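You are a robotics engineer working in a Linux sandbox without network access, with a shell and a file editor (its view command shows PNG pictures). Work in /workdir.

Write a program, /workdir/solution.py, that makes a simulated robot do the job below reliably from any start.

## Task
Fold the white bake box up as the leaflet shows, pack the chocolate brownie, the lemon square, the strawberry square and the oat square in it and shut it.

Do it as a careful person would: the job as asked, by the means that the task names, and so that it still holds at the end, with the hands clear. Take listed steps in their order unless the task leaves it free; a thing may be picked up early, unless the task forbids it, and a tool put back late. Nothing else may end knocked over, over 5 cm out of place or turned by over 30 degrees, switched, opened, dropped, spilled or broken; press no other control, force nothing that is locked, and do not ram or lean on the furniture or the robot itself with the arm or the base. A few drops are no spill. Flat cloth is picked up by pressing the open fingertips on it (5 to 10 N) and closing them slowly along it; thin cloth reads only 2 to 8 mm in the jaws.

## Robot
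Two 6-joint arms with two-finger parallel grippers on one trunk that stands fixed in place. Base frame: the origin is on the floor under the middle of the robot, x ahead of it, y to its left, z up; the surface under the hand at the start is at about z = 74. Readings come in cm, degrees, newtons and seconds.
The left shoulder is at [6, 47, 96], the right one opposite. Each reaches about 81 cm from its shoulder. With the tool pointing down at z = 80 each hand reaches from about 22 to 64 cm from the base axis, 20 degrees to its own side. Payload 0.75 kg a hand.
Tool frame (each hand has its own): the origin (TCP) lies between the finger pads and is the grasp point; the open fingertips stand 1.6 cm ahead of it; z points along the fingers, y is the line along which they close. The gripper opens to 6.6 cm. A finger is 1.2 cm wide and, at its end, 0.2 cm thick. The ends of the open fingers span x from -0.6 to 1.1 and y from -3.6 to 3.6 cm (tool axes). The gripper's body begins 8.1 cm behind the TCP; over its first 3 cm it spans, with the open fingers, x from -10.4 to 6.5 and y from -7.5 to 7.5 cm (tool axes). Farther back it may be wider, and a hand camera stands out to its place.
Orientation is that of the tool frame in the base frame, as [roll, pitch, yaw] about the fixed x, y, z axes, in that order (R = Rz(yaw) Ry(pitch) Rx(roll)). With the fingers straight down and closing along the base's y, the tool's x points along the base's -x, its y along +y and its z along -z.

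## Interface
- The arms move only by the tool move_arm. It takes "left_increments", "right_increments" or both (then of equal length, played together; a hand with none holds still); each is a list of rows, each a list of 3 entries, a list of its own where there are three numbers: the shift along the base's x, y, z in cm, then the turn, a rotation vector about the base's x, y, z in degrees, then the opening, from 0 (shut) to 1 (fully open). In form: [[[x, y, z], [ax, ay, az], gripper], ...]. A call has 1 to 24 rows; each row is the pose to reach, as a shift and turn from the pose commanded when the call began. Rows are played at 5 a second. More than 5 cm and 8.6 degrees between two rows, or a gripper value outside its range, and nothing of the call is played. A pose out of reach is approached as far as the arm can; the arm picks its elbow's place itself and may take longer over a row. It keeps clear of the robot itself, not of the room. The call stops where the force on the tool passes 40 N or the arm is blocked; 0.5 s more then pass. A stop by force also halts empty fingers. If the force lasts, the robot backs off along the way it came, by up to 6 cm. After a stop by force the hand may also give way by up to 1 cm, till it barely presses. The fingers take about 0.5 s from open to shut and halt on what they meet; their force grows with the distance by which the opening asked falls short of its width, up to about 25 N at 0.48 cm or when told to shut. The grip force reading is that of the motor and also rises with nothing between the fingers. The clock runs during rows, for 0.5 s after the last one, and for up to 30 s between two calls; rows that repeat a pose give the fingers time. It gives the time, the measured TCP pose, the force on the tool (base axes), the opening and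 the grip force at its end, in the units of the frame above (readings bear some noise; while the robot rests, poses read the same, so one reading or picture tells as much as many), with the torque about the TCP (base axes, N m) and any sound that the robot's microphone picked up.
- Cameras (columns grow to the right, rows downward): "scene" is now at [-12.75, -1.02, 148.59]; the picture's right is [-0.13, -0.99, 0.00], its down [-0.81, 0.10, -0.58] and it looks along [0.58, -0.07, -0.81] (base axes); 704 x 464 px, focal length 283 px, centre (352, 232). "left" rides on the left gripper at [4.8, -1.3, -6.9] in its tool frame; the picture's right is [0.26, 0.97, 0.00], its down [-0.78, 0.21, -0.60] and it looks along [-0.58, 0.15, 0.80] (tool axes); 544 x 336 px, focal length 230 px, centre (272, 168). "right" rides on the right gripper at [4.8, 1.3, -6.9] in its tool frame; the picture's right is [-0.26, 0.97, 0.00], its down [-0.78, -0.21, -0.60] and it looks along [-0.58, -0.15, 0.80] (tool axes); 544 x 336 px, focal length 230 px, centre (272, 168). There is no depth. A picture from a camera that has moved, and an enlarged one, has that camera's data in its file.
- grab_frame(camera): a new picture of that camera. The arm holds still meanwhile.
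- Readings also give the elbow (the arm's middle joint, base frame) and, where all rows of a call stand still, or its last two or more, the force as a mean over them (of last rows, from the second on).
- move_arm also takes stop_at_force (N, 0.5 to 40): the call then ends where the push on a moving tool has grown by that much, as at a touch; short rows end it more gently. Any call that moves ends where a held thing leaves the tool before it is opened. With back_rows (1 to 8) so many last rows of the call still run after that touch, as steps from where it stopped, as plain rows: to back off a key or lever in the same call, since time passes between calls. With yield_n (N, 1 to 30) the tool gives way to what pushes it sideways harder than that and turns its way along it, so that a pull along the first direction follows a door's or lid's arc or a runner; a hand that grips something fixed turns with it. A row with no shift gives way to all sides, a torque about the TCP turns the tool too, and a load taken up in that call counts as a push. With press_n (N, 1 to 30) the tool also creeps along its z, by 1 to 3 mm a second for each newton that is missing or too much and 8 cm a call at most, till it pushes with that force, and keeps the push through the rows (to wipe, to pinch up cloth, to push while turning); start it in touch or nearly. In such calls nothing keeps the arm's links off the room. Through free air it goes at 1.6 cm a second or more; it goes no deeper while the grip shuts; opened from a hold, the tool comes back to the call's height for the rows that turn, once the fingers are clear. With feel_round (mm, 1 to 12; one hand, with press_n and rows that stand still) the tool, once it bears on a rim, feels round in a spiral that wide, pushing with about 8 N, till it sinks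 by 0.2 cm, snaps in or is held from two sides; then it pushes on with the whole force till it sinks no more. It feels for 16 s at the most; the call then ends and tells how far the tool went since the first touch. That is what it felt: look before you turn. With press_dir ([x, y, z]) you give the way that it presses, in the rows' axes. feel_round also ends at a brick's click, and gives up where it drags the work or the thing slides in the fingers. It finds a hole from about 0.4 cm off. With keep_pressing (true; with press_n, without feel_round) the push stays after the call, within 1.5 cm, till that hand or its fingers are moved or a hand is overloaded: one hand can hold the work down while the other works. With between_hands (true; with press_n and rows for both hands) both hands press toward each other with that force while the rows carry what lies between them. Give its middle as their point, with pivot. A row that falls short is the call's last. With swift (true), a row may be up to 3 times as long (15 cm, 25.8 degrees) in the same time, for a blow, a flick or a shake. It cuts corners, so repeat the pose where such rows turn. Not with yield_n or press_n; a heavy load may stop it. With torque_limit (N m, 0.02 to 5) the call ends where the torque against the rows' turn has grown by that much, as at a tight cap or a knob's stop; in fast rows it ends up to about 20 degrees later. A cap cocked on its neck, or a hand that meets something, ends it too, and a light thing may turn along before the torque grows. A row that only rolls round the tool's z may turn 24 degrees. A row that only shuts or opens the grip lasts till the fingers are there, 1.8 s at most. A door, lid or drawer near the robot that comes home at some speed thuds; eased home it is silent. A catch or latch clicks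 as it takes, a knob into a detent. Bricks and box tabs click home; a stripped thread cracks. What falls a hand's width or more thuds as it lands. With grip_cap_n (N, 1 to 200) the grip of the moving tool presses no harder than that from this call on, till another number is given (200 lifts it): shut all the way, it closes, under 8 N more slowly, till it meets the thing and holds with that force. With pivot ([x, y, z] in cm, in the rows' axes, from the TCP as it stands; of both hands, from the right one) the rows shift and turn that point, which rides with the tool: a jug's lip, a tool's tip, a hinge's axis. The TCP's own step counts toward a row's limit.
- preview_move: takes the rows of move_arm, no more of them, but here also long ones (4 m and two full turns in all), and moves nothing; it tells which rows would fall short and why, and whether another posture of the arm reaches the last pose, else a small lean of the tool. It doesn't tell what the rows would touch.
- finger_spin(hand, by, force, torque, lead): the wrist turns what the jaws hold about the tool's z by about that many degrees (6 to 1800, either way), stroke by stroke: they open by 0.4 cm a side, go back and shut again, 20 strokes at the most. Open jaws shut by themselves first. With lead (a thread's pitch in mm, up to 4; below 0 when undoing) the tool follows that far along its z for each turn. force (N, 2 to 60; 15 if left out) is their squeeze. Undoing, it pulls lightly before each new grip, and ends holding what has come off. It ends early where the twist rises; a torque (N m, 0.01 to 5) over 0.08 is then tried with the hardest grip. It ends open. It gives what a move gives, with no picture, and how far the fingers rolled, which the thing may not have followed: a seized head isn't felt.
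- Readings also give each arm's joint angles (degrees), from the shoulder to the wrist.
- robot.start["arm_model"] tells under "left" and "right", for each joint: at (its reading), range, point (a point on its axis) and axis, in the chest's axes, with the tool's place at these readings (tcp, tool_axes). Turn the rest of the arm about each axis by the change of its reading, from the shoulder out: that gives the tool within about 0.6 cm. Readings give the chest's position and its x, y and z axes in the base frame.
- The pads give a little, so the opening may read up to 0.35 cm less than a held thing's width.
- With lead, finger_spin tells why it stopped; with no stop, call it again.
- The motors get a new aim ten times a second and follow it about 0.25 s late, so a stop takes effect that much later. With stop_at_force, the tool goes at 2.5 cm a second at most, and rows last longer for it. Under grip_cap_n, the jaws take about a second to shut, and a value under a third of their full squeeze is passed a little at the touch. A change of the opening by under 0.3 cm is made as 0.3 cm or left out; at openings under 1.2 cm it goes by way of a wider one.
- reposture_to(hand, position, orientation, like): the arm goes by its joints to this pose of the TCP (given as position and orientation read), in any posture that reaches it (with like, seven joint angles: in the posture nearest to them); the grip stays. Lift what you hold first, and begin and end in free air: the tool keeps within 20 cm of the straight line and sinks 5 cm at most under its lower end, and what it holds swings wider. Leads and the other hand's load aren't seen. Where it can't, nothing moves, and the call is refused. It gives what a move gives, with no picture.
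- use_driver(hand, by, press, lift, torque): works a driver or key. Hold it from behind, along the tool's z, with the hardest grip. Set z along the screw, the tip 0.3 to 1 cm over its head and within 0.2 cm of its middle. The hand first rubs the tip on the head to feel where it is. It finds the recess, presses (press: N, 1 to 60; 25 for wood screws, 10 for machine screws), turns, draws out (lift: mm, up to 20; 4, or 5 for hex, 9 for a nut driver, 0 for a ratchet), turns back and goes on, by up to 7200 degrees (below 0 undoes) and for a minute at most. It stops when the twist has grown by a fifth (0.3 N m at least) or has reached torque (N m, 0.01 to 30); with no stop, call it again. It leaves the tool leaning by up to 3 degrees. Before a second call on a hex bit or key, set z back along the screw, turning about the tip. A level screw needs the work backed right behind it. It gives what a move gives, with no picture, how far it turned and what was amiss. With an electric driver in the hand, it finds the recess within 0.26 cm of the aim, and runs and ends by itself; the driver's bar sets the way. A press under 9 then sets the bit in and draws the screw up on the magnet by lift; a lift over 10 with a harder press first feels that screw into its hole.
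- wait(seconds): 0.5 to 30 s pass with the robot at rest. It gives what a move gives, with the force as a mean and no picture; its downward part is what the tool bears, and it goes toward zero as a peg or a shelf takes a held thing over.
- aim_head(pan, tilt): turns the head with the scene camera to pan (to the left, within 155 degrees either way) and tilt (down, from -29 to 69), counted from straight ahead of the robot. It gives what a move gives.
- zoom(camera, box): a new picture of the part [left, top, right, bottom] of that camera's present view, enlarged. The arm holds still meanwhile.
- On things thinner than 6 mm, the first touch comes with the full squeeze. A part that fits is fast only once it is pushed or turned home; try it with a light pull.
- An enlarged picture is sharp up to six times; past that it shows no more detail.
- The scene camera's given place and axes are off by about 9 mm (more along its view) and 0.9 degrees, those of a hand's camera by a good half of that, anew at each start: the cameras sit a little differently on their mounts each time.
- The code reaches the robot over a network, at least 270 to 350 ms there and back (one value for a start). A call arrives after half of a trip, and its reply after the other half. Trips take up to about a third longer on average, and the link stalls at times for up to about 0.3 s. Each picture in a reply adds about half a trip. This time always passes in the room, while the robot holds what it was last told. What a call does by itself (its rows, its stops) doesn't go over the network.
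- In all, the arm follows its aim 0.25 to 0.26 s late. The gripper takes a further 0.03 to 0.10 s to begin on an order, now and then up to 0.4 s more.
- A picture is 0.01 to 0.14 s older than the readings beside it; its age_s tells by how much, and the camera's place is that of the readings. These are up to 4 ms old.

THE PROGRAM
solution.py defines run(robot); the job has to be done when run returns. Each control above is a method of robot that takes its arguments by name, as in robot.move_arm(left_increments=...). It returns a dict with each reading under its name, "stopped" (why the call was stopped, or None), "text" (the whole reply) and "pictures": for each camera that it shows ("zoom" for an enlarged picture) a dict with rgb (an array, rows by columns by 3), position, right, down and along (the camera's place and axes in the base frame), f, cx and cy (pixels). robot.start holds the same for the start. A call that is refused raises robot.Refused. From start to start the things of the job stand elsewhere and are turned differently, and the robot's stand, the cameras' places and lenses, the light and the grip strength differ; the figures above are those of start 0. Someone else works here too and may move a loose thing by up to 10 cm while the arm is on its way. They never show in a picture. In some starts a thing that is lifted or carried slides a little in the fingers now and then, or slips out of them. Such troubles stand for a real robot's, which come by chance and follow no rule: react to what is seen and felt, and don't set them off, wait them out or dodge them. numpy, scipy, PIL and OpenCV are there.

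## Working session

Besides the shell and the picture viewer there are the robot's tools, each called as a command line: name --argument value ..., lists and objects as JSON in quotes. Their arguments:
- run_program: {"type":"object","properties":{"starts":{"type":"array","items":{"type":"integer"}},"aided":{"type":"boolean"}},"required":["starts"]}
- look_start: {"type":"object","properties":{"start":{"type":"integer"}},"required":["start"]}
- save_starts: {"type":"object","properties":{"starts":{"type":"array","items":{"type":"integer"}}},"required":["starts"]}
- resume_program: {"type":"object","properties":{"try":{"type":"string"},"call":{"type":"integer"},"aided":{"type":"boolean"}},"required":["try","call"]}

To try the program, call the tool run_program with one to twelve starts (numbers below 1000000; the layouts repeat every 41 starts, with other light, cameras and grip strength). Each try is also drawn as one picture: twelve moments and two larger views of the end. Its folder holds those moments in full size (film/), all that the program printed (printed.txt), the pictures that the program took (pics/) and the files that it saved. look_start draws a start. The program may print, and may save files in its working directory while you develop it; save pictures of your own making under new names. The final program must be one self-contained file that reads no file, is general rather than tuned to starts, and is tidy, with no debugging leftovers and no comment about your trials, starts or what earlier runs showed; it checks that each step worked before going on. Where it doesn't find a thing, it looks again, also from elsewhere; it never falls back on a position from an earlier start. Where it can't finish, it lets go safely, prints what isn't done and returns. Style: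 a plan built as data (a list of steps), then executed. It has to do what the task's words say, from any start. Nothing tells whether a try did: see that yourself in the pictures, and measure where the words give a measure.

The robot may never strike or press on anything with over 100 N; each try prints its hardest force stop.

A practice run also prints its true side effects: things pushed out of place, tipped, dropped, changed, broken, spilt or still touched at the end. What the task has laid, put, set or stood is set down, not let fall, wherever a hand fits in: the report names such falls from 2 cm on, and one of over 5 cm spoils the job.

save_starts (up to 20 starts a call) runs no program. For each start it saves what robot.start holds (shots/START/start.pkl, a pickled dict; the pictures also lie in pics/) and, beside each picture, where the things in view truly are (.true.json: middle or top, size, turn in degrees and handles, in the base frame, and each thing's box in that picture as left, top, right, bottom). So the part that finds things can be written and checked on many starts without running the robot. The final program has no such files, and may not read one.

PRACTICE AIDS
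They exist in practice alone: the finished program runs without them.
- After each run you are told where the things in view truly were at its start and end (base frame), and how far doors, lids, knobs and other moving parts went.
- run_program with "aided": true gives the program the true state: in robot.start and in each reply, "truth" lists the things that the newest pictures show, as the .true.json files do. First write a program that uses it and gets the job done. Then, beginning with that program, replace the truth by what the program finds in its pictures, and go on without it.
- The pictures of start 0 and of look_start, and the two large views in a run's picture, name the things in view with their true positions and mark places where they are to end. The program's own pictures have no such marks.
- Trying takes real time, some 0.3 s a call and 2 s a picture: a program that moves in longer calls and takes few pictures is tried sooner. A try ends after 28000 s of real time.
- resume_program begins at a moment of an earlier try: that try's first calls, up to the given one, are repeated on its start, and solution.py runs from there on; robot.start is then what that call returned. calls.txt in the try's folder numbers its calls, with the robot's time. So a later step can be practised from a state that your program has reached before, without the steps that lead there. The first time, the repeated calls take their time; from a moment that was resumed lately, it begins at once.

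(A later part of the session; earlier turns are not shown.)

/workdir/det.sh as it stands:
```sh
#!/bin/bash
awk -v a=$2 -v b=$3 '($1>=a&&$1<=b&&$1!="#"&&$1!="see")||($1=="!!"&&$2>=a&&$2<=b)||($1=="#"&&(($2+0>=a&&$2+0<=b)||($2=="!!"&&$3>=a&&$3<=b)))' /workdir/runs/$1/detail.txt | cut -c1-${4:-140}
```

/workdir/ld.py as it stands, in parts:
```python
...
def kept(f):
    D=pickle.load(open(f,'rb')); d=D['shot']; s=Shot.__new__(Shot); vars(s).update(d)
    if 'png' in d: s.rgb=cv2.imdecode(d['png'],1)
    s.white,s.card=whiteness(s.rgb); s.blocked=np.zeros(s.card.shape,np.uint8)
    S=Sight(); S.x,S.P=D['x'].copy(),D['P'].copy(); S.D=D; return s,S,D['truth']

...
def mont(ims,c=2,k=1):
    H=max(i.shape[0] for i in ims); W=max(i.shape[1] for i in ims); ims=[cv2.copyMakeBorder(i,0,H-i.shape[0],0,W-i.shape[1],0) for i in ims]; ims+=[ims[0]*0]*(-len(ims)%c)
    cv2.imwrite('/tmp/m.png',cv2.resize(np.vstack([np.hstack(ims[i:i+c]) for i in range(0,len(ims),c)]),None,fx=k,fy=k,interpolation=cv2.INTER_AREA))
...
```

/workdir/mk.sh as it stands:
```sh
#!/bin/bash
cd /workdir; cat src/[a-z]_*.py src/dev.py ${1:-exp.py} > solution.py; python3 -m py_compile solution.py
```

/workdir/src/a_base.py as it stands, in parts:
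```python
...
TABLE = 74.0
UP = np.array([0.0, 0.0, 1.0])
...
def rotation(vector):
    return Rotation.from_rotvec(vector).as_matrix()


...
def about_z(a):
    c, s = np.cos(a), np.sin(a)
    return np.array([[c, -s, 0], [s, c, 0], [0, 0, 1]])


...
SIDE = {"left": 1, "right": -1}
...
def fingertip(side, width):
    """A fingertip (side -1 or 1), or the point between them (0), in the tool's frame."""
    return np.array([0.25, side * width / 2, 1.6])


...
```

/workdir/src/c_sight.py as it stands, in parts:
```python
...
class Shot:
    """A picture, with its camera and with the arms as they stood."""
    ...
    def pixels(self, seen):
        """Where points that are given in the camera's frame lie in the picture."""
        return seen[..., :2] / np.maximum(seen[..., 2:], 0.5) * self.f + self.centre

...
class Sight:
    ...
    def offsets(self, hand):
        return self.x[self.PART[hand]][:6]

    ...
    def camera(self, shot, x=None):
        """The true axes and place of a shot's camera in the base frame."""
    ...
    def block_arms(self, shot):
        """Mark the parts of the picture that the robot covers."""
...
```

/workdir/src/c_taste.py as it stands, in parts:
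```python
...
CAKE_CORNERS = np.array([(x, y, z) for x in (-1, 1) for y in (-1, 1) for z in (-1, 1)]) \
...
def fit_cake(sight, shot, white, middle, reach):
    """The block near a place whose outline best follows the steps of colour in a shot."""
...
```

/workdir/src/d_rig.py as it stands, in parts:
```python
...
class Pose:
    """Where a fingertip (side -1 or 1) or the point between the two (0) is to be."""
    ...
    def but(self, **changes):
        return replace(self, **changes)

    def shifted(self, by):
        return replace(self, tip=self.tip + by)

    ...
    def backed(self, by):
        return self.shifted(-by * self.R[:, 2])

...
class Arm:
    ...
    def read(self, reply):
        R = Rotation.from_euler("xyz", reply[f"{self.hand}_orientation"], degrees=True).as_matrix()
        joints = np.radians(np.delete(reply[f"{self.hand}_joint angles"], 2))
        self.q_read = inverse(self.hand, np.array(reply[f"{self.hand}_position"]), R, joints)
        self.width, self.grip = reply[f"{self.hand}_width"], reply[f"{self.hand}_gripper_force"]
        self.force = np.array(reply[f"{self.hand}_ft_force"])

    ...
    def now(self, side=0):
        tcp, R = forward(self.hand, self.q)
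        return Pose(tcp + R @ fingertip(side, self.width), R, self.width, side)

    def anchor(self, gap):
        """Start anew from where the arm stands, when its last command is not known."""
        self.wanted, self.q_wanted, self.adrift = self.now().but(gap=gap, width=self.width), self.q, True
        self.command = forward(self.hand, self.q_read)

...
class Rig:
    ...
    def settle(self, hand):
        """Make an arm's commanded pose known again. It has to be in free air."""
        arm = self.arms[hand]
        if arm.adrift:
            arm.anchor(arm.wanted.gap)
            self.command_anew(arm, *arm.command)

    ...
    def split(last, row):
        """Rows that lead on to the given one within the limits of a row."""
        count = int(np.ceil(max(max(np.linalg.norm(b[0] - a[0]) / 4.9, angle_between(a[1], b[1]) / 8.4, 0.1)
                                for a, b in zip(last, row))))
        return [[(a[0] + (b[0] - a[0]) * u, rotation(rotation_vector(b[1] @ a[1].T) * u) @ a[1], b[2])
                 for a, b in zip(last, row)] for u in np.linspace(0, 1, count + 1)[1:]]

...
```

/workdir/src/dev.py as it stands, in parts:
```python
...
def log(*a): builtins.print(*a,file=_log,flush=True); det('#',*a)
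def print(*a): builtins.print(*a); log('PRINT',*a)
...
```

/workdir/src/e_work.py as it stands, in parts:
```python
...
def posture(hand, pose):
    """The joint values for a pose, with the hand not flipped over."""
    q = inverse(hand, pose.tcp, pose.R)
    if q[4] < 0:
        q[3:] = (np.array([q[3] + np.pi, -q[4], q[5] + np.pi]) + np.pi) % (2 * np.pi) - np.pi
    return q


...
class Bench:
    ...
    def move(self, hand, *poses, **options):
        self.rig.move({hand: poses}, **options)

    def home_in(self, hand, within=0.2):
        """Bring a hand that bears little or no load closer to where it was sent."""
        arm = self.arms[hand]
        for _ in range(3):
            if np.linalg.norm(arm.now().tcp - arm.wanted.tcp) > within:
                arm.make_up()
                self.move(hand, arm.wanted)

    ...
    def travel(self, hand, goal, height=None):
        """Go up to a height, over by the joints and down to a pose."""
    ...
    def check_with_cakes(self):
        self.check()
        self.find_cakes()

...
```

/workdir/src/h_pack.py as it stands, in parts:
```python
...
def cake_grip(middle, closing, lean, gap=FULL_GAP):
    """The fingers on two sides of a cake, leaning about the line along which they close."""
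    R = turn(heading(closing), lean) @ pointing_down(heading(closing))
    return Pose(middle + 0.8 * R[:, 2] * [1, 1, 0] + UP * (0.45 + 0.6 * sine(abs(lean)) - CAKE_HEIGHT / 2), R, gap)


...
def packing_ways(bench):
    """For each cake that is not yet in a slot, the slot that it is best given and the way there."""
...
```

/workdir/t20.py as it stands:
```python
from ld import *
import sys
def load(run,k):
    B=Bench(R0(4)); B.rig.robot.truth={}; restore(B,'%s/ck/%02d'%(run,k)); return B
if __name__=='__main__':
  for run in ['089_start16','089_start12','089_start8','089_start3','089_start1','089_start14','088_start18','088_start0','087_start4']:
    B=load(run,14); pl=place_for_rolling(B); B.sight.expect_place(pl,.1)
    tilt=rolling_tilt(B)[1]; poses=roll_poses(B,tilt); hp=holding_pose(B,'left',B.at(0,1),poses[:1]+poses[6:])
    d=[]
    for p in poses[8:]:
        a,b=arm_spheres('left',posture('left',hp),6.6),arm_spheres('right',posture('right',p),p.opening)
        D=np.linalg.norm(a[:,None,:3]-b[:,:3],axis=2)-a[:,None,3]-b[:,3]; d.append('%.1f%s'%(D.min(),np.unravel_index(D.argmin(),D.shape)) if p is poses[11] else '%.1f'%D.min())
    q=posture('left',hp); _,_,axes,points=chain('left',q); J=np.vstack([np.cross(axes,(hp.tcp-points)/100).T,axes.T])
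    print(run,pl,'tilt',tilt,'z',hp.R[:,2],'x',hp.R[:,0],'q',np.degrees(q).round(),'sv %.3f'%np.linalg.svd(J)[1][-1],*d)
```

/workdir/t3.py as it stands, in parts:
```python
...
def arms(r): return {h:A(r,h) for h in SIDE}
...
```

```bash
cd /workdir; cat > t21.py <<'E'
from t20 import *
def handshot(B,run,n,hand,width=6.6):
    d=json.load(open(f'/workdir/runs/{run}/pics/{n}_{hand}.json')); d['rgb']=cv2.imread(f'/workdir/runs/{run}/pics/{n}_{hand}.png')[...,::-1].copy()
    f=sorted(glob.glob(f'/workdir/runs/{run}/keep/*_{hand}.pkl'))[0]; k=pickle.load(open(f,'rb'))['shot']
    s=Shot(d,None,{}); Rt=s.R@k['R'].T; tcp=s.p-Rt@k['p']; q=posture(hand,Pose(tcp+Rt@fingertip(0,6.6),Rt))
    s.hand=hand; s.R,s.p=k['R'],k['p']; s.arms={hand:(q,width)}; B.sight.block_arms(s); return s
def draw(B,s,c,im,col):
    R,p=B.sight.camera(s); P=s.pixels((CAKE_CORNERS@about_z(np.radians(c.yaw)).T+c.middle-p)@R)
    for i in range(8):
        for j in (1,2,4):
            if not i&j: cv2.line(im,tuple(np.int32(P[i])),tuple(np.int32(P[i|j])),col,1,cv2.LINE_AA)
if __name__=='__main__':
  run='089_start12'; B=load(run,20); ims=[]
  print(np.degrees(B.sight.offsets('right')),B.sight.x[18:24],np.degrees(B.sight.offsets('left')))
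  for n,mid in ((924,(41.6,-23.3)),(926,(41.6,-23.3)),(959,(49.4,-20.5)),(986,(57.4,-19.2)),(991,(57.4,-19.2)),(1032,(65.4,-16.3)),(1034,(65.4,-16.3)),(1052,(65.4,-16.3))):
    s=handshot(B,run,n,'right'); out=[]; im=s.rgb[...,::-1].copy(); cs=[]
    for dz in (-1.2,-.8,-.4,0,.4,.8):
        c=fit_cake(B.sight,s,B.white['right'],np.array([*mid,76.2+dz]),2.1); out.append('%.1f,%.1f,%.0f f%.2f'%(*c.middle[:2],c.yaw,c.fit)); cs.append(c)
    draw(B,s,cs[3],im,(0,255,0)); draw(B,s,max(cs,key=lambda c:c.fit),im,(255,0,0)); ims.append(im)
    print(n,np.degrees(s.arms['right'][0]).round(),' | '.join(out))
  mont(ims[4:])
E
python3 t21.py
```

```text
[-1.66  0.14 -0.01  1.6   3.65  0.1 ] [-0.01  0.01  0.   -1.08 -0.6   0.75] [ 0.45 -0.23  0.14  1.36 -1.16  0.32]
924 [  35.   24.  100.   -1.   54. -163.] 41.6,-23.3,18 f0.50 | 41.6,-23.4,18 f0.72 | 41.7,-23.4,18 f0.90 | 41.8,-23.4,18 f0.80 | 41.9,-23.5,21 f0.57 | 42.0,-23.6,20 f0.46
926 [  35.   30.  101.   -2.   47. -165.] 41.5,-23.2,18 f0.55 | 41.6,-23.4,18 f0.59 | 41.6,-23.4,18 f0.94 | 41.7,-23.4,18 f0.82 | 42.1,-23.5,20 f0.48 | 42.5,-23.7,19 f0.51
959 [  33.   42.   76.   -1.   59. -160.] 49.4,-20.8,10 f0.58 | 49.4,-20.7,11 f0.58 | 49.4,-20.6,10 f0.75 | 49.5,-20.6,10 f0.97 | 49.6,-20.6,12 f0.65 | 49.8,-20.9,12 f0.49
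986 [30. 57. 38. -2. 80. 15.] 58.0,-19.5,18 f0.54 | 57.9,-19.3,16 f0.63 | 57.8,-19.2,16 f0.90 | 57.7,-19.2,16 f0.88 | 57.7,-19.2,16 f0.63 | 57.6,-19.1,16 f0.47
991 [30. 61. 40. -2. 74. 12.] 57.6,-19.9,84 f0.02 | 57.7,-20.0,82 f0.02 | 57.8,-20.0,79 f0.02 | 57.8,-20.0,76 f0.02 | 60.0,-17.3,10 f0.09 | 59.9,-17.7,-6 f0.09
1032 [ 32.  54.  51. -13.  42.  22.] 66.6,-16.3,25 f0.35 | 66.0,-16.5,16 f0.42 | 65.6,-16.5,14 f0.58 | 65.2,-16.5,14 f0.54 | 64.9,-16.6,8 f0.37 | 64.4,-16.4,14 f0.36
1034 [ 31.  57.  54. -14.  37.  24.] 65.4,-16.5,32 f0.32 | 66.1,-16.7,10 f0.44 | 65.3,-16.6,12 f0.59 | 65.2,-16.5,12 f0.63 | 64.7,-16.3,11 f0.39 | 64.7,-16.1,14 f0.35
1052 [ 32.  57.  53. -16.  37.  27.] 65.5,-16.4,30 f0.33 | 66.0,-16.5,13 f0.46 | 65.7,-16.4,13 f0.67 | 65.4,-16.4,14 f0.58 | 65.2,-16.1,13 f0.38 | 64.8,-16.0,17 f0.43
```

```bash
cd /workdir; cat > /tmp/v.py <<'E'
import sys; sys.path.insert(0,'/workdir')
from t20 import *
for run in ('087_start4','088_start0','088_start18','089_start3','089_start8'):
    B=load(run,20); print(run,[(tuple(np.int32(c.middle[:2]).tolist()),w.hand[0],w.lean,round(float(w.merit),1)) for c,s,w in packing_ways(B)], 'cam',B.sight.x[9:12],B.sight.x[21:24])
E
python3 /tmp/v.py; grep -B3 -A3 "w4.08" runs/087_start4/detail.txt | grep -v "^#" | cut -c1-110 | tail -8; ./det.sh 089_start3 819 850 100 | grep -v -E "home_in"
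```

```text
087_start4 [((53, -15), 'r', -31, 0.9), ((54, -23), 'r', 1, 0.7), ((54, -31), 'r', -1, 0.8), ((56, -39), 'r', -1, 0.8)] cam [-0.21  0.19  0.17] [-0.62 -0.26 -0.43]
088_start0 [((54, -19), 'r', 12, 0.5), ((46, -17), 'r', 1, 0.8), ((39, -13), 'r', -1, 0.8), ((31, -11), 'l', -26, 0.9)] cam [-0.17 -0.38 -0.06] [ 0.08  0.06 -0.24]
088_start18 [((41, -5), 'l', -20, 0.9), ((41, -13), 'r', -20, 0.3), ((40, -21), 'r', 12, 0.6), ((40, -29), 'r', -1, 0.7)] cam [ 0.16 -0.02  0.26] [ 0.36 -0.   -0.15]
089_start3 [((39, -22), 'r', 41, -2.3), ((40, -14), 'r', 31, -0.4), ((43, -6), 'l', -36, 0.9), ((45, 1), 'l', -12, 1.0)] cam [ 0.24  0.09 -0.19] [ 0.25 -0.62 -0.81]
089_start8 [((21, 15), 'l', -20, 0.5), ((56, -23), 'r', 12, 0.4), ((52, -16), 'r', 1, 0.6), ((47, -10), 'l', -36, 0.3)] cam [-0.29 -0.06  0.06] [ 0.04 -0.29  0.51]
562 travel L -14.9,31.7,27.1 e -0.1,0.1,0.1 w6.60 g0 F3,1,1 box 0.2,0.2,0.4 
--
1160 take_cake R 23.5,-37.5,4.1 e -0.0,-0.1,0.0 w6.60 g0 F2,1,2 box 0.3,0.0,-0.0 
1161 take_cake R 23.6,-37.5,1.7 e 0.0,-0.1,0.1 w6.60 g0 F1,0,2 box 0.3,0.0,-0.0 
1162 take_cake R 23.5,-37.5,1.5 e -0.1,-0.1,-0.2 w5.68 g0 F-2,-0,2 box 0.3,0.0,-0.0 
1163 take_cake R 23.5,-37.5,1.3 e -0.1,-0.1,-0.3 w4.08 g0 F0,-1,2 box 0.3,0.0,-0.0 
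1164 withdraw R 23.5,-37.7,8.3 e -0.1,-0.2,-0.4 w5.12 g0 F0,-0,-2 box 0.3,0.0,-0.0 
1166 travel R -8.5,-63.0,27.1 e -0.2,-0.1,0.1 w6.60 g0 F2,-2,2 box 0.3,0.0,-0.0 
819 withdraw R 0.3,-10.8,11.2 e 0.3,-0.0,-0.2 w6.60 g0 F4,5,-2 box -0.5,-0.0,0.1 lfe=90 rfe=90
821 travel R -20.1,-74.6,27.0 e -0.1,0.1,-0.0 w6.60 g0 F3,-1,0 box -0.5,-0.0,0.1 lf=55
823 travel L 2.4,-24.7,8.9 e -0.5,-0.2,-0.1 w6.57 g0 F1,-1,2 box -0.5,-0.0,0.1 
825 take_cake L 2.2,-24.8,4.0 e -0.7,-0.2,-0.4 w6.57 g0 F-0,-0,2 box -0.5,-0.0,0.1 
829 take_cake L 2.9,-24.8,2.2 e -0.0,-0.2,0.2 w6.57 g0 F-3,6,2 box -0.5,-0.0,0.1 
833 take_cake L 2.7,-24.6,1.8 e -0.3,-0.0,-0.2 w5.79 g0 F-1,-1,4 box -0.5,-0.0,0.1 
834 take_cake L 2.7,-24.6,1.8 e -0.3,-0.1,-0.2 w4.59 g3 F-2,-1,4 box -0.5,-0.0,0.1 
835 take_cake L 2.7,-24.2,2.8 e -0.3,0.3,-0.7 w4.44 g2 F1,-3,-4 box -0.5,-0.0,0.1 
837 carry L -4.0,3.3,6.9 e -0.4,-0.0,-0.2 w4.44 g2 F5,-3,-2 box -0.6,0.6,-0.9 lid=46
840 carry L 2.8,-24.3,4.2 e -0.2,0.2,-0.6 w4.44 g3 F-3,7,1 box -0.6,0.6,-0.9 
844 lay_cake L 2.9,-24.3,4.0 e -0.0,0.2,-0.3 w4.44 g2 F-0,1,1 box -0.6,0.6,-0.9 
848 lay_cake L 2.9,-24.5,2.0 e -0.0,0.1,0.0 w4.44 g2 F-4,6,3 box -0.6,0.6,-0.9 
849 lay_cake L 2.9,-24.5,2.0 e -0.0,0.1,0.0 w5.46 g0 F-0,2,-0 box -0.6,0.6,-0.9 
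850 lay_cake L 2.8,-24.4,7.8 e -0.1,0.2,-1.0 w5.46 g0 F-1,-0,-2 box -0.6,0.6,-0.9 
```

View /tmp/m.png

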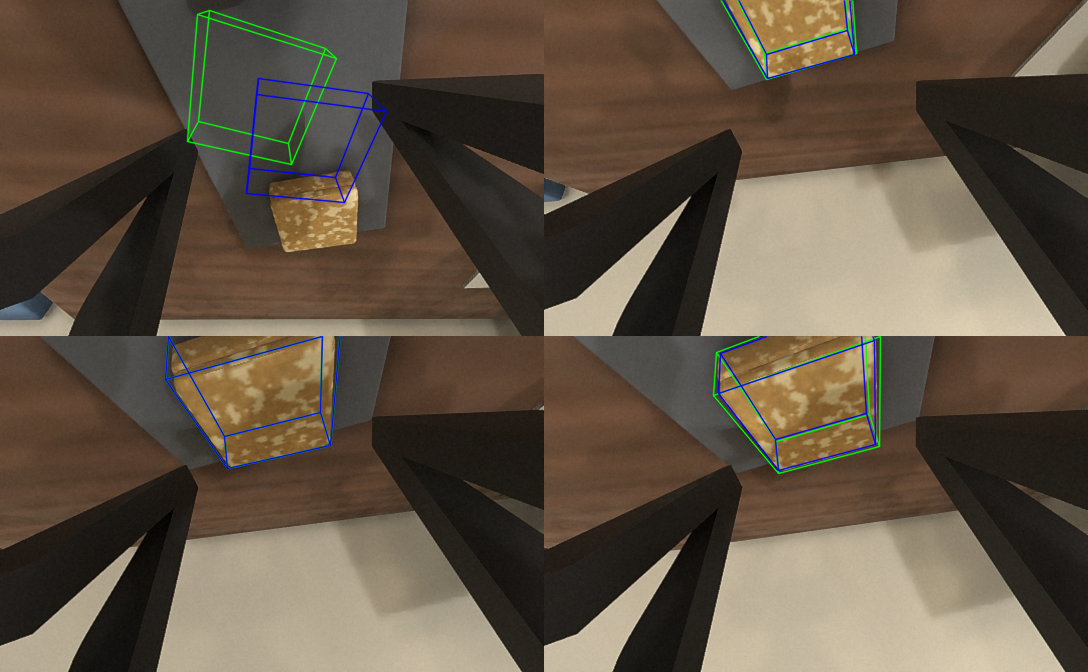

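```bash
cd /workdir; sed -n '/== 20/,/== 21/p' runs/087_start4/log.txt | cut -c1-200 | tail -9;  ./det.sh 087_start4 1156 1190 100 | grep -E "take_cake|home"; ./det.sh 089_start12 858 866 100
```

```text
  cakes cho -3.5,3.3,4 f0.94 (0.6,0.1) lem 1.4,3.4,1 f0.46 (2.0,0.1) str 53.0,-25.6,5 f0.63 (0.7,-0.1) oat 56.4,-39.3,4 f0.74 (0.7,-0.2) slate [ 54.5 -27.    4. ] edge 17.0
PRINT pack the cakes: a cake is not where it was
  1179 see 0.93  box 0.3,0.1,-0.0 lid=45
  cakes cho -3.5,3.4,4 f0.94 (0.7,0.1) lem 3.1,3.4,2 f0.79 (0.4,0.1) str 53.0,-25.6,5 f0.63 (0.7,-0.1) oat 56.4,-39.3,4 f0.75 (0.7,-0.2) slate [ 54.5 -27.    4. ] edge 17.0
  1203 see 0.93  box 0.3,0.1,-0.0
  cakes cho -3.5,3.4,4 f0.95 (0.6,0.1) lem 3.0,3.4,2 f0.80 (0.4,0.1) str 2.8,-2.8,2 f0.58 (0.7,0.0) oat 56.4,-39.3,4 f0.74 (0.7,-0.2) slate [ 54.5 -27.    4. ] edge 17.0
  1226 see 0.93  box 0.3,0.2,-0.1 f=46
  cakes cho -3.5,3.4,4 f0.93 (0.6,0.1) lem -0.7,3.4,2 f0.48 (4.1,0.2) str 3.2,-2.8,2 f0.64 (0.3,0.1) oat -3.5,-2.9,2 f0.63 (0.8,0.1) slate [ 54.5 -27.    4. ] edge 17.0
== 21 shut the lid call 1232 t2869
1160 take_cake R 23.5,-37.5,4.1 e -0.0,-0.1,0.0 w6.60 g0 F2,1,2 box 0.3,0.0,-0.0 
1161 take_cake R 23.6,-37.5,1.7 e 0.0,-0.1,0.1 w6.60 g0 F1,0,2 box 0.3,0.0,-0.0 
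1162 take_cake R 23.5,-37.5,1.5 e -0.1,-0.1,-0.2 w5.68 g0 F-2,-0,2 box 0.3,0.0,-0.0 
1163 take_cake R 23.5,-37.5,1.3 e -0.1,-0.1,-0.3 w4.08 g0 F0,-1,2 box 0.3,0.0,-0.0 
1190 take_cake R 22.0,-31.5,4.1 e -0.0,0.1,-0.0 w6.60 g0 F1,1,1 box 0.3,0.1,-0.0 
858 take_cake R 9.0,-27.7,4.0 e -0.0,-0.1,-0.0 w6.60 g0 F1,1,2 box 0.2,0.4,1.0 
860 take_cake R 9.1,-27.7,1.7 e 0.0,-0.1,0.0 w6.60 g0 F1,0,2 box 0.2,0.4,1.0 
861 take_cake R 9.1,-27.8,1.6 e 0.0,-0.2,-0.1 w5.70 g0 F1,1,2 box 0.2,0.4,1.0 
862 take_cake R 9.0,-27.9,1.5 e -0.0,-0.3,-0.1 w4.35 g3 F1,0,4 box 0.2,0.4,1.0 
863 take_cake R 9.2,-27.7,3.2 e 0.2,-0.1,0.0 w4.20 g4 F0,-2,-4 box 0.2,0.4,1.0 
866 carry R -3.1,3.3,6.6 e 0.0,0.0,-0.2 w4.19 g4 F-2,-5,-0 box 0.2,0.4,1.0 
```

```bash
cd /workdir; grep -n "FINGER_HULL" -A3 src/c_sight.py | head -8; cat > /tmp/v.py <<'E'
import sys; sys.path.insert(0,'/workdir')
from t20 import *
ims=[]
for run in ('087_start4','088_start0','088_start18','089_start3','089_start8','089_start12'):
    B=load(run,14)
    for hand in ('left','right'):
        fs=sorted(glob.glob(f'/workdir/runs/{run}/keep/*_{hand}.pkl')); ks=[kept(f)[0] for f in fs[:10]]; s=ks[0]
        im=np.uint8(np.max([k.rgb for k in ks],0)[...,::-1]); K=3; im=cv2.resize(im,None,fx=K,fy=K,interpolation=cv2.INTER_CUBIC)
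        e=B.sight.x[B.sight.PART[hand]]
        for col,(R,p) in (((0,255,0),(rotation(e[6:9])@s.R,s.p+e[9:])),((0,0,255),(s.R,s.p))):
            for sd in (-1,1):
                P=np.array([(x,sd*y,1.6) for x,y in ((-.35,3.3),(.85,3.3),(.85,3.5),(-.35,3.5))]); uv=(s.pixels((P-p)@R)+.5)*K
                cv2.polylines(im,[np.int32(uv)],True,col,1,cv2.LINE_AA)
        c=[s.pixels((np.array([.25,sd*3.3,1.6])-s.p)@s.R)*K for sd in (-1,1)]
        ims+= [cv2.getRectSubPix(im,(180,180),tuple(map(float,x))) for x in c]
        print(run,hand,e[6:9]*57.3,e[9:],s.f)
mont(ims,4)
E
python3 /tmp/v.py
```

```text
6:FINGER_HULL = [(1.7, (-0.6, 0.9), (-0.1, 0.3)), (-3.8, (-1.9, 2.2), (-0.2, 2.3)), (-6.0, (-2.5, 2.6), (-1.0, 3.6))]
7-
8-
9-def sample(image, uv):
--
156:                    rings = [[(x, s * (y + width / 2), z) for x in xs for y in ys] for z, xs, ys in FINGER_HULL]
157-                    for a, b in zip(rings, rings[1:]):
158-                        seen = (np.linspace(a, b, 6).reshape(-1, 3) @ axes.T + tcp - p) @ R
087_start4 left [-0.53  0.28  0.01] [-0.21  0.19  0.17] 229.7
087_start4 right [-0.41  0.22  0.01] [-0.62 -0.26 -0.43] 229.7
088_start0 left [0.29 0.09 0.01] [-0.17 -0.38 -0.06] 229.7
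088_start0 right [0.1  0.42 0.01] [ 0.08  0.06 -0.24] 229.7
088_start18 left [-0.18 -0.11  0.02] [ 0.16 -0.02  0.26] 229.7
088_start18 right [-0.29  0.4  -0.04] [ 0.36 -0.   -0.15] 229.7
089_start3 left [ 0.28 -0.13 -0.02] [ 0.24  0.09 -0.19] 229.7
089_start3 right [-0.81  0.28  0.05] [ 0.25 -0.62 -0.81] 229.7
089_start8 left [-0.44  0.32  0.04] [-0.29 -0.06  0.06] 229.7
089_start8 right [-0.27  0.03  0.05] [ 0.04 -0.29  0.51] 229.7
089_start12 left [-0.14 -0.01  0.01] [-0.09 -0.15 -0.26] 229.7
089_start12 right [-0.54  0.65  0.02] [-1.08 -0.6   0.75] 229.7
```

View /tmp/m.png

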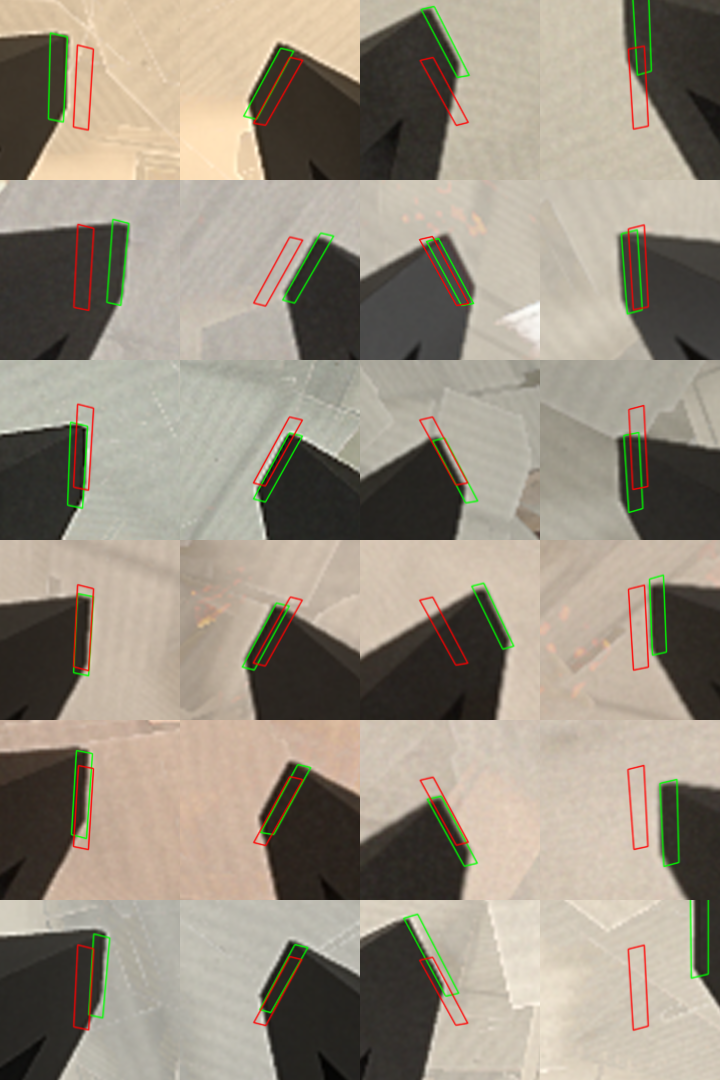

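```bash
cd /workdir; sed -n '952,964p' runs/089_start12/calls.txt; cat > exp.py <<'E'
RESUME=('089_start12',20); STOP=21
def experiment(B,_):
    B.holding=None
    for a in B.arms.values(): a.read(B.rig.robot.start); a.anchor(6.6)
    for h in SIDE: B.rig.settle(h)
    B.check_with_cakes(); cake=B.cakes['oat square']; hand='right'; arm=B.arms[hand]
    for closing,lean,dz in ((103.5,-31,-.4),(283.5,26,-.4),(103.5,-31,0),(103.5,-31,.3)):
        log('TRY',closing,lean,dz)
        pose=cake_grip(cake.middle,closing,lean); B.travel(hand,pose.shifted(UP*4).backed(3),9)
        shot=B.rig.shot(hand); fits=[fit_cake(B.sight,shot,B.white[hand],cake.middle+UP*z,1.5) for z in (-.6,-.3,0,.3)]
        log(*['%s f%.2f'%(c.middle,c.fit) for c in fits]); seen=fits[2]
        pose=cake_grip(seen.middle,closing+(seen.yaw-closing+45)%90-45,lean).shifted(UP*dz)
        B.move(hand,pose.shifted(UP*2.4),hold=2); B.home_in(hand); B.move(hand,pose,step=1.2,hold=2); B.home_in(hand,.25); B.rig.shot(hand)
        for gap in (5.7,5.0,4.65,4.3,3.95):
            B.move(hand,pose.but(gap=gap),hold=3,grip_cap_n=4); log(gap,arm.width,arm.grip,arm.now().tip[2]-TABLE)
        B.rig.shot(hand); B.move(hand,pose,hold=3); B.move(hand,pose.shifted(UP*5))
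    raise SystemExit
pack_cake=experiment
E
./mk.sh
```

```text
952 2309.8 s move_arm
953 2312.7 s move_arm
954 2318.4 s move_arm
955 2320.8 s move_arm
956 2321.1 s zoom
957 2322.7 s aim_head
958 2323.1 s grab_frame
959 2323.8 s zoom
960 2324.3 s zoom
961 2324.9 s zoom
962 2325.4 s zoom
963 2331.6 s move_arm
964 2332.9 s move_arm
```

resume_program --try "089_start12" --call 955 --aided true

```text
start 12: the program ran to its end; ended at 2469 s after 103 calls; force stops 4, the hardest at 40 N; side effects: bake oat broken; picture: runs/090_start12/film.png
truly, at the start (base frame, cm): white bake box middle [39.9, 23.0, 74.1], turned -12.0 degrees; chocolate brownie middle [42.5, -22.9, 76.2], turned -71.0 degrees; white bake box inside top [39.9, 23.1, 74.3], turned -12.0 degrees; lemon square middle [50.2, -19.9, 76.2], turned -78.0 degrees; strawberry square middle [58.3, -18.4, 76.2], turned -72.0 degrees; oat square middle [66.0, -15.5, 76.2], turned -76.0 degrees; slate board middle [54.3, -19.2, 74.6], turned -74.0 degrees; white bake box left front ear middle [27.2, 14.2, 74.1], turned to -0.0 degrees (shut 90.0, open 0.0); white bake box front wall middle [37.6, 12.1, 74.1], turned to -0.0 degrees (shut 90.0, open 0.0); white bake box wall top middle [37.0, 9.4, 74.1], turned to -0.0 degrees (shut 90.0, open 0.0); white bake box inner wall middle [36.4, 6.7, 74.1], turned to 0.0 degrees (shut 90.0, open 0.0); white bake box left side middle [29.5, 25.2, 74.1], turned to 0.0 degrees (shut 90.0, open 0.0); white bake box right front ear middle [47.9, 9.8, 74.1], turned to -0.0 degrees (shut 90.0, open 0.0); white bake box right side middle [50.3, 20.8, 74.1], turned to 0.0 degrees (shut 90.0, open 0.0); white bake box left back ear middle [31.8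, 36.0, 74.1], turned to 0.0 degrees (shut 90.0, open 0.0); white bake box back wall middle [42.2, 33.9, 74.1], turned to -0.0 degrees (shut 90.0, open 0.0)
truly, at the end (base frame, cm): white bake box middle [32.0, 4.3, 74.1], turned 3.0 degrees; chocolate brownie middle [28.7, 7.1, 75.3], turned 2.0 degrees; white bake box inside top [32.0, 4.4, 74.3], turned 3.0 degrees; lemon square middle [35.5, 1.0, 75.3], turned 2.0 degrees; strawberry square middle [29.1, 1.0, 75.3], turned 2.0 degrees; oat square middle [66.2, -14.1, 76.2], turned -82.0 degrees; slate board middle [54.3, -19.2, 74.6], turned -74.0 degrees; white bake box right front ear middle [37.7, -3.8, 76.7], turned to 89.6 degrees (shut 90.0, open 0.0); white bake box right side middle [40.2, 4.7, 76.6], turned to 88.7 degrees (shut 90.0, open 0.0); white bake box wall top middle [32.5, -4.1, 79.1], turned to 78.8 degrees (shut 90.0, open 0.0); white bake box front wall middle [32.5, -4.4, 76.6], turned to 89.5 degrees (shut 90.0, open 0.0); white bake box inner wall middle [32.4, -3.7, 76.8], turned to 100.2 degrees (shut 90.0, open 0.0); box leaflet middle [68.9, 24.0, 87.3], turned -86.0 degrees; white bake box right back ear middle [37.1, 12.8, 76.7], turned to 91.8 degrees (shut 90.0, open 0.0); white bake box left front ear middle [27.2, -4.3, 76.7], turned to 89.6 degrees (shut 90.0, open 0.0); white bake box right lid wing middle [39.0, 17.2, 85.5], turned to 94.1 degrees (shut 90.0, open 0.0)
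truly, parts that move: white bake box left front ear turns from 90 (shut) to 0 (open) degrees: -0 at the start, -9.4 to 159.1 on the way, 89.6 at the end; white bake box front wall turns from 90 (shut) to 0 (open) degrees: -0 at the start, -2.9 to 90.6 on the way, 89.5 at the end; white bake box wall top turns from 90 (shut) to 0 (open) degrees: -0 at the start, -0.2 to 80.6 on the way, 78.8 at the end; white bake box inner wall turns from 90 (shut) to 0 (open) degrees: 0 at the start, 0 to 154.9 on the way, 100.2 at the end; white bake box left side turns from 90 (shut) to 0 (open) degrees: 0 at the start, 0 to 140.7 on the way, 88.7 at the end; white bake box right front ear turns from 90 (shut) to 0 (open) degrees: -0 at the start, -13.9 to 160.1 on the way, 89.6 at the end; white bake box right side turns from 90 (shut) to 0 (open) degrees: 0 at the start, 0 to 143.3 on the way, 88.7 at the end; white bake box left back ear turns from 90 (shut) to 0 (open) degrees: 0 at the start, -9.6 to 171.3 on the way, 90 at the end
pack the cakes: a move ended early (out of reach)
```

```bash
cd /workdir; grep -v "^see" runs/090_start12/detail.txt | cut -c1-130 | sed 's/box [-0-9.,]* *$//' | sed -n '4,90p'
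```

```text
852 travel R -9.2,-63.5,49.7 e 0.0,0.0,0.0 w6.60 g0 F-2,3,-6 
# PRINT pack the cakes: a move ended early (out of reach)
#   !! 853 right hand out of reach, approached as far as the arm can: row 1 (row 1: joint 5 at its end (1 is at the shoul
853 withdraw R -9.1,-63.6,49.9 e 0.0,0.0,0.0 w6.60 g0 F-2,2,-6 
854 travel R -9.1,-63.8,50.1 e -0.0,-0.2,0.2 w6.60 g0 F-2,3,-7 
856 travel R -10.0,-61.4,27.2 e -0.1,0.0,0.2 w6.60 g0 F3,-2,3 
#   857 see 0.97 at 31.8,3.8,2 box 0.2,0.5,1.0 fw=89 wt=83(79?) iw=97(100?) bw=31 lid=48 lf=54 ls=89 lfe=86(91?) lbe=90 llw=98(95?
#   cakes cho -3.3,3.0,2 f0.94 (0.3,0.4) lem 3.2,-3.3,2 f0.73 (0.3,0.4) str -3.3,-3.0,2 f0.73 (0.5,0.3) oat 65.3,-16.3,12 f0.63 (0
#   869 see 0.97  
#   cakes cho -3.4,3.0,2 f0.94 (0.4,0.4) lem 3.2,-3.3,1 f0.74 (0.3,0.4) str -3.4,-3.0,2 f0.74 (0.6,0.3) oat 65.3,-16.3,12 f0.63 (0
# TRY 103.5 -31 -0.4
877 travel R 31.4,-21.5,7.9 e -0.3,-0.0,-0.6 w6.60 g0 F-3,-1,2 box 0.2,0.5,1.0 lfe=90 rfe=90
# [ 65.76 -16.44  75.6 ] f0.55 [ 65.42 -16.5   75.9 ] f0.73 [ 65.18 -16.54  76.2 ] f0.70 [ 64.84 -16.58  76.5 ] f0.51
879 experiment R 33.1,-21.4,3.9 e 0.1,0.0,-0.1 w6.60 g0 F-7,-4,2 
880 experiment R 33.1,-21.5,1.5 e 0.1,-0.1,-0.1 w6.60 g0 F-7,-5,1 
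882 experiment R 33.2,-21.4,1.5 e 0.2,0.0,-0.0 w5.78 g0 F-7,-6,2 
# 5.7 5.78 0.1 1.5258805253930916
883 experiment R 33.2,-21.4,1.5 e 0.1,0.0,-0.1 w5.08 g0 F-7,-5,2 
# 5.0 5.08 0.0 1.5046796469375892
  !! 884 stopped in row 4 (right hand): the held thing left the tool; the commanded pose is now the measured one
887 experiment R 33.3,-21.5,1.6 e 0.3,-0.0,-0.0 w4.60 g1 F-7,-5,0 
# 4.65 4.6 1.0 1.5560727434456254
  !! 888 stopped in row 4 (right hand): the held thing left the tool; the commanded pose is now the measured one
891 experiment R 33.3,-21.4,1.5 e 0.3,0.0,-0.0 w4.33 g1 F-4,-3,1 
# 4.3 4.33 0.7 1.5430509805204053
892 experiment R 33.4,-21.4,1.5 e 0.3,0.0,-0.0 w4.02 g2 F-4,-2,2 
# 3.95 4.02 1.9 1.5432561230570343
894 experiment R 33.4,-21.4,1.5 e 0.3,0.0,-0.0 w6.60 g0 F-2,-3,1 
895 experiment R 33.3,-21.6,6.5 e 0.3,-0.2,-0.1 w6.60 g0 F-1,-0,-3 
# TRY 283.5 26 -0.4
897 travel R 31.9,-21.5,8.4 e 0.0,-0.0,-0.3 w6.60 g0 F-2,-3,0 
# [ 65.44 -16.4   75.6 ] f0.73 [ 65.48 -16.56  75.9 ] f0.75 [ 65.44 -16.6   76.2 ] f0.75 [ 65.44 -16.68  76.5 ] f0.68
899 experiment R 33.3,-21.4,3.8 e 0.0,0.1,-0.1 w6.60 g0 F-8,-5,1 
900 experiment R 33.3,-21.5,1.5 e 0.0,-0.0,-0.0 w6.60 g0 F-7,-4,1 
902 experiment R 33.4,-21.5,1.5 e 0.2,0.0,0.0 w5.70 g0 F-8,-5,1 
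# 5.7 5.7 0.0 1.534654726489265
903 experiment R 33.5,-21.5,1.5 e 0.2,0.0,0.0 w4.99 g0 F-8,-5,2 
# 5.0 4.99 0.1 1.534294722721853
904 experiment R 33.5,-21.5,1.6 e 0.2,-0.0,0.0 w4.62 g0 F-7,-4,1 
# 4.65 4.62 0.5 1.5643785876873437
  !! 905 stopped in row 3 (right hand): the held thing left the tool; the commanded pose is now the measured one
908 experiment R 33.6,-21.5,1.5 e 0.4,-0.0,-0.0 w4.21 g1 F-1,-0,2 
# 4.3 4.21 1.3 1.4835689149768427
  !! 909 stopped in row 4 (right hand): the held thing left the tool; the commanded pose is now the measured one
912 experiment R 33.6,-21.5,1.4 e 0.3,0.0,-0.1 w3.98 g1 F4,2,1 
# 3.95 3.98 1.1 1.4433262829066962
914 experiment R 33.5,-21.5,1.4 e 0.3,0.0,-0.2 w6.57 g0 F3,2,2 
915 experiment R 33.4,-21.6,6.3 e 0.2,-0.1,-0.2 w6.57 g0 F-1,-1,-3 
# TRY 103.5 -31 0
917 travel R 31.5,-21.6,7.9 e -0.1,-0.1,-0.7 w6.57 g0 F4,2,1 
# [ 65.8  -16.26  75.6 ] f0.40 [ 65.64 -16.2   75.9 ] f0.43 [ 64.66 -16.28  76.2 ] f0.35 [ 64.92 -16.18  76.5 ] f0.41
919 experiment R 32.7,-21.1,4.5 e 0.1,0.0,0.1 w6.57 g0 F-7,-6,1 
920 experiment R 32.6,-21.2,2.0 e 0.1,-0.0,0.1 w6.57 g0 F-7,-5,1 
922 experiment R 32.8,-21.0,2.1 e 0.2,0.2,0.1 w5.87 g0 F-3,-2,0 
# 5.7 5.87 0.1 2.104423468616929
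923 experiment R 32.8,-21.0,2.1 e 0.3,0.1,0.1 w5.04 g0 F-2,-2,2 
# 5.0 5.04 0.1 2.086305023587485
924 experiment R 32.8,-21.0,2.1 e 0.3,0.1,0.1 w4.63 g0 F-1,-2,1 
# 4.65 4.63 0.0 2.066435839938393
925 experiment R 32.8,-21.0,2.1 e 0.3,0.1,0.1 w4.26 g0 F-2,-1,-0 
# 4.3 4.26 0.1 2.0570590620025513
  !! 926 stopped in row 3 (right hand): the held thing left the tool; the commanded pose is now the measured one
929 experiment R 32.7,-21.0,2.1 e 0.2,0.2,0.1 w3.94 g1 F-5,-4,2 
# 3.95 3.94 0.9 2.059184252098177
931 experiment R 32.7,-20.9,2.0 e 0.2,0.2,0.1 w6.55 g0 F4,3,-0 
932 experiment R 32.6,-21.1,6.9 e 0.0,0.0,-0.1 w6.55 g0 F-2,-1,-3 
# TRY 103.5 -31 0.3
933 travel R 31.7,-21.5,8.1 e 0.0,0.0,-0.4 w6.55 g0 F3,2,0 
# [ 65.94 -15.62  75.6 ] f0.42 [ 65.62 -15.6   75.9 ] f0.41 [ 65.42 -15.6   76.2 ] f0.39 [ 64.92 -15.6   76.5 ] f0.39
935 experiment R 33.5,-20.4,5.0 e 0.2,0.1,0.3 w6.55 g0 F-5,-3,1 
936 home_in R 33.2,-20.6,4.3 e -0.1,-0.1,-0.4 w6.55 g0 F-5,-3,1 
937 home_in R 33.2,-20.6,4.2 e -0.1,-0.1,-0.4 w6.55 g0 F9,6,-2 
938 home_in R 33.6,-20.3,5.1 e 0.2,0.2,0.4 w6.55 g0 F5,2,-2 
939 experiment R 33.5,-20.5,2.7 e 0.2,0.0,0.4 w6.55 g0 F-6,-3,2 
940 home_in R 33.1,-20.8,1.7 e -0.2,-0.2,-0.5 w6.55 g0 F-6,-4,1 
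941 home_in R 33.3,-20.5,2.2 e -0.0,0.0,-0.1 w6.55 g0 F-2,-1,-2 
943 experiment R 33.5,-20.2,2.6 e 0.2,0.3,0.4 w5.87 g0 F4,3,-2 
# 5.7 5.87 0.0 2.64641665488503
944 experiment R 33.5,-20.2,2.8 e 0.2,0.3,0.5 w5.16 g0 F1,1,-2 
# 5.0 5.16 0.3 2.7750837719308663
945 experiment R 33.5,-20.2,2.9 e 0.2,0.3,0.6 w4.56 g0 F5,3,-1 
# 4.65 4.56 0.1 2.86377645285539
946 experiment R 33.6,-20.1,2.9 e 0.2,0.4,0.6 w4.26 g0 F7,5,-2 
# 4.3 4.26 0.3 2.8730533725943985
  !! 947 stopped in row 4 (right hand): the held thing left the tool; the commanded pose is now the measured one
950 experiment R 33.6,-20.2,3.4 e 0.3,0.3,1.1 w3.79 g1 F-3,-3,-2 
# 3.95 3.79 1.2 3.410505758913331
```

```bash
cd /workdir; ls runs/090_start12/pics | grep right.png | tr '\n' ' '; cat > /tmp/v.py <<'E'
import sys; sys.path.insert(0,'/workdir')
from ld import *
P='/workdir/runs/090_start12/pics/'
fs=sorted(glob.glob(P+'*_right.png'),key=lambda f:int(f.split('/')[-1].split('_')[0]))[-12:]
mont([cv2.imread(f)[:230,110:470] for f in fs[:9]],3)
E
python3 /tmp/v.py
```

```text
1053_right.png 1056_right.png 1068_right.png 1073_right.png 1076_right.png 1088_right.png 1093_right.png 1096_right.png 1105_right.png 1109_right.png 1117_right.png 1126_right.png 
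```

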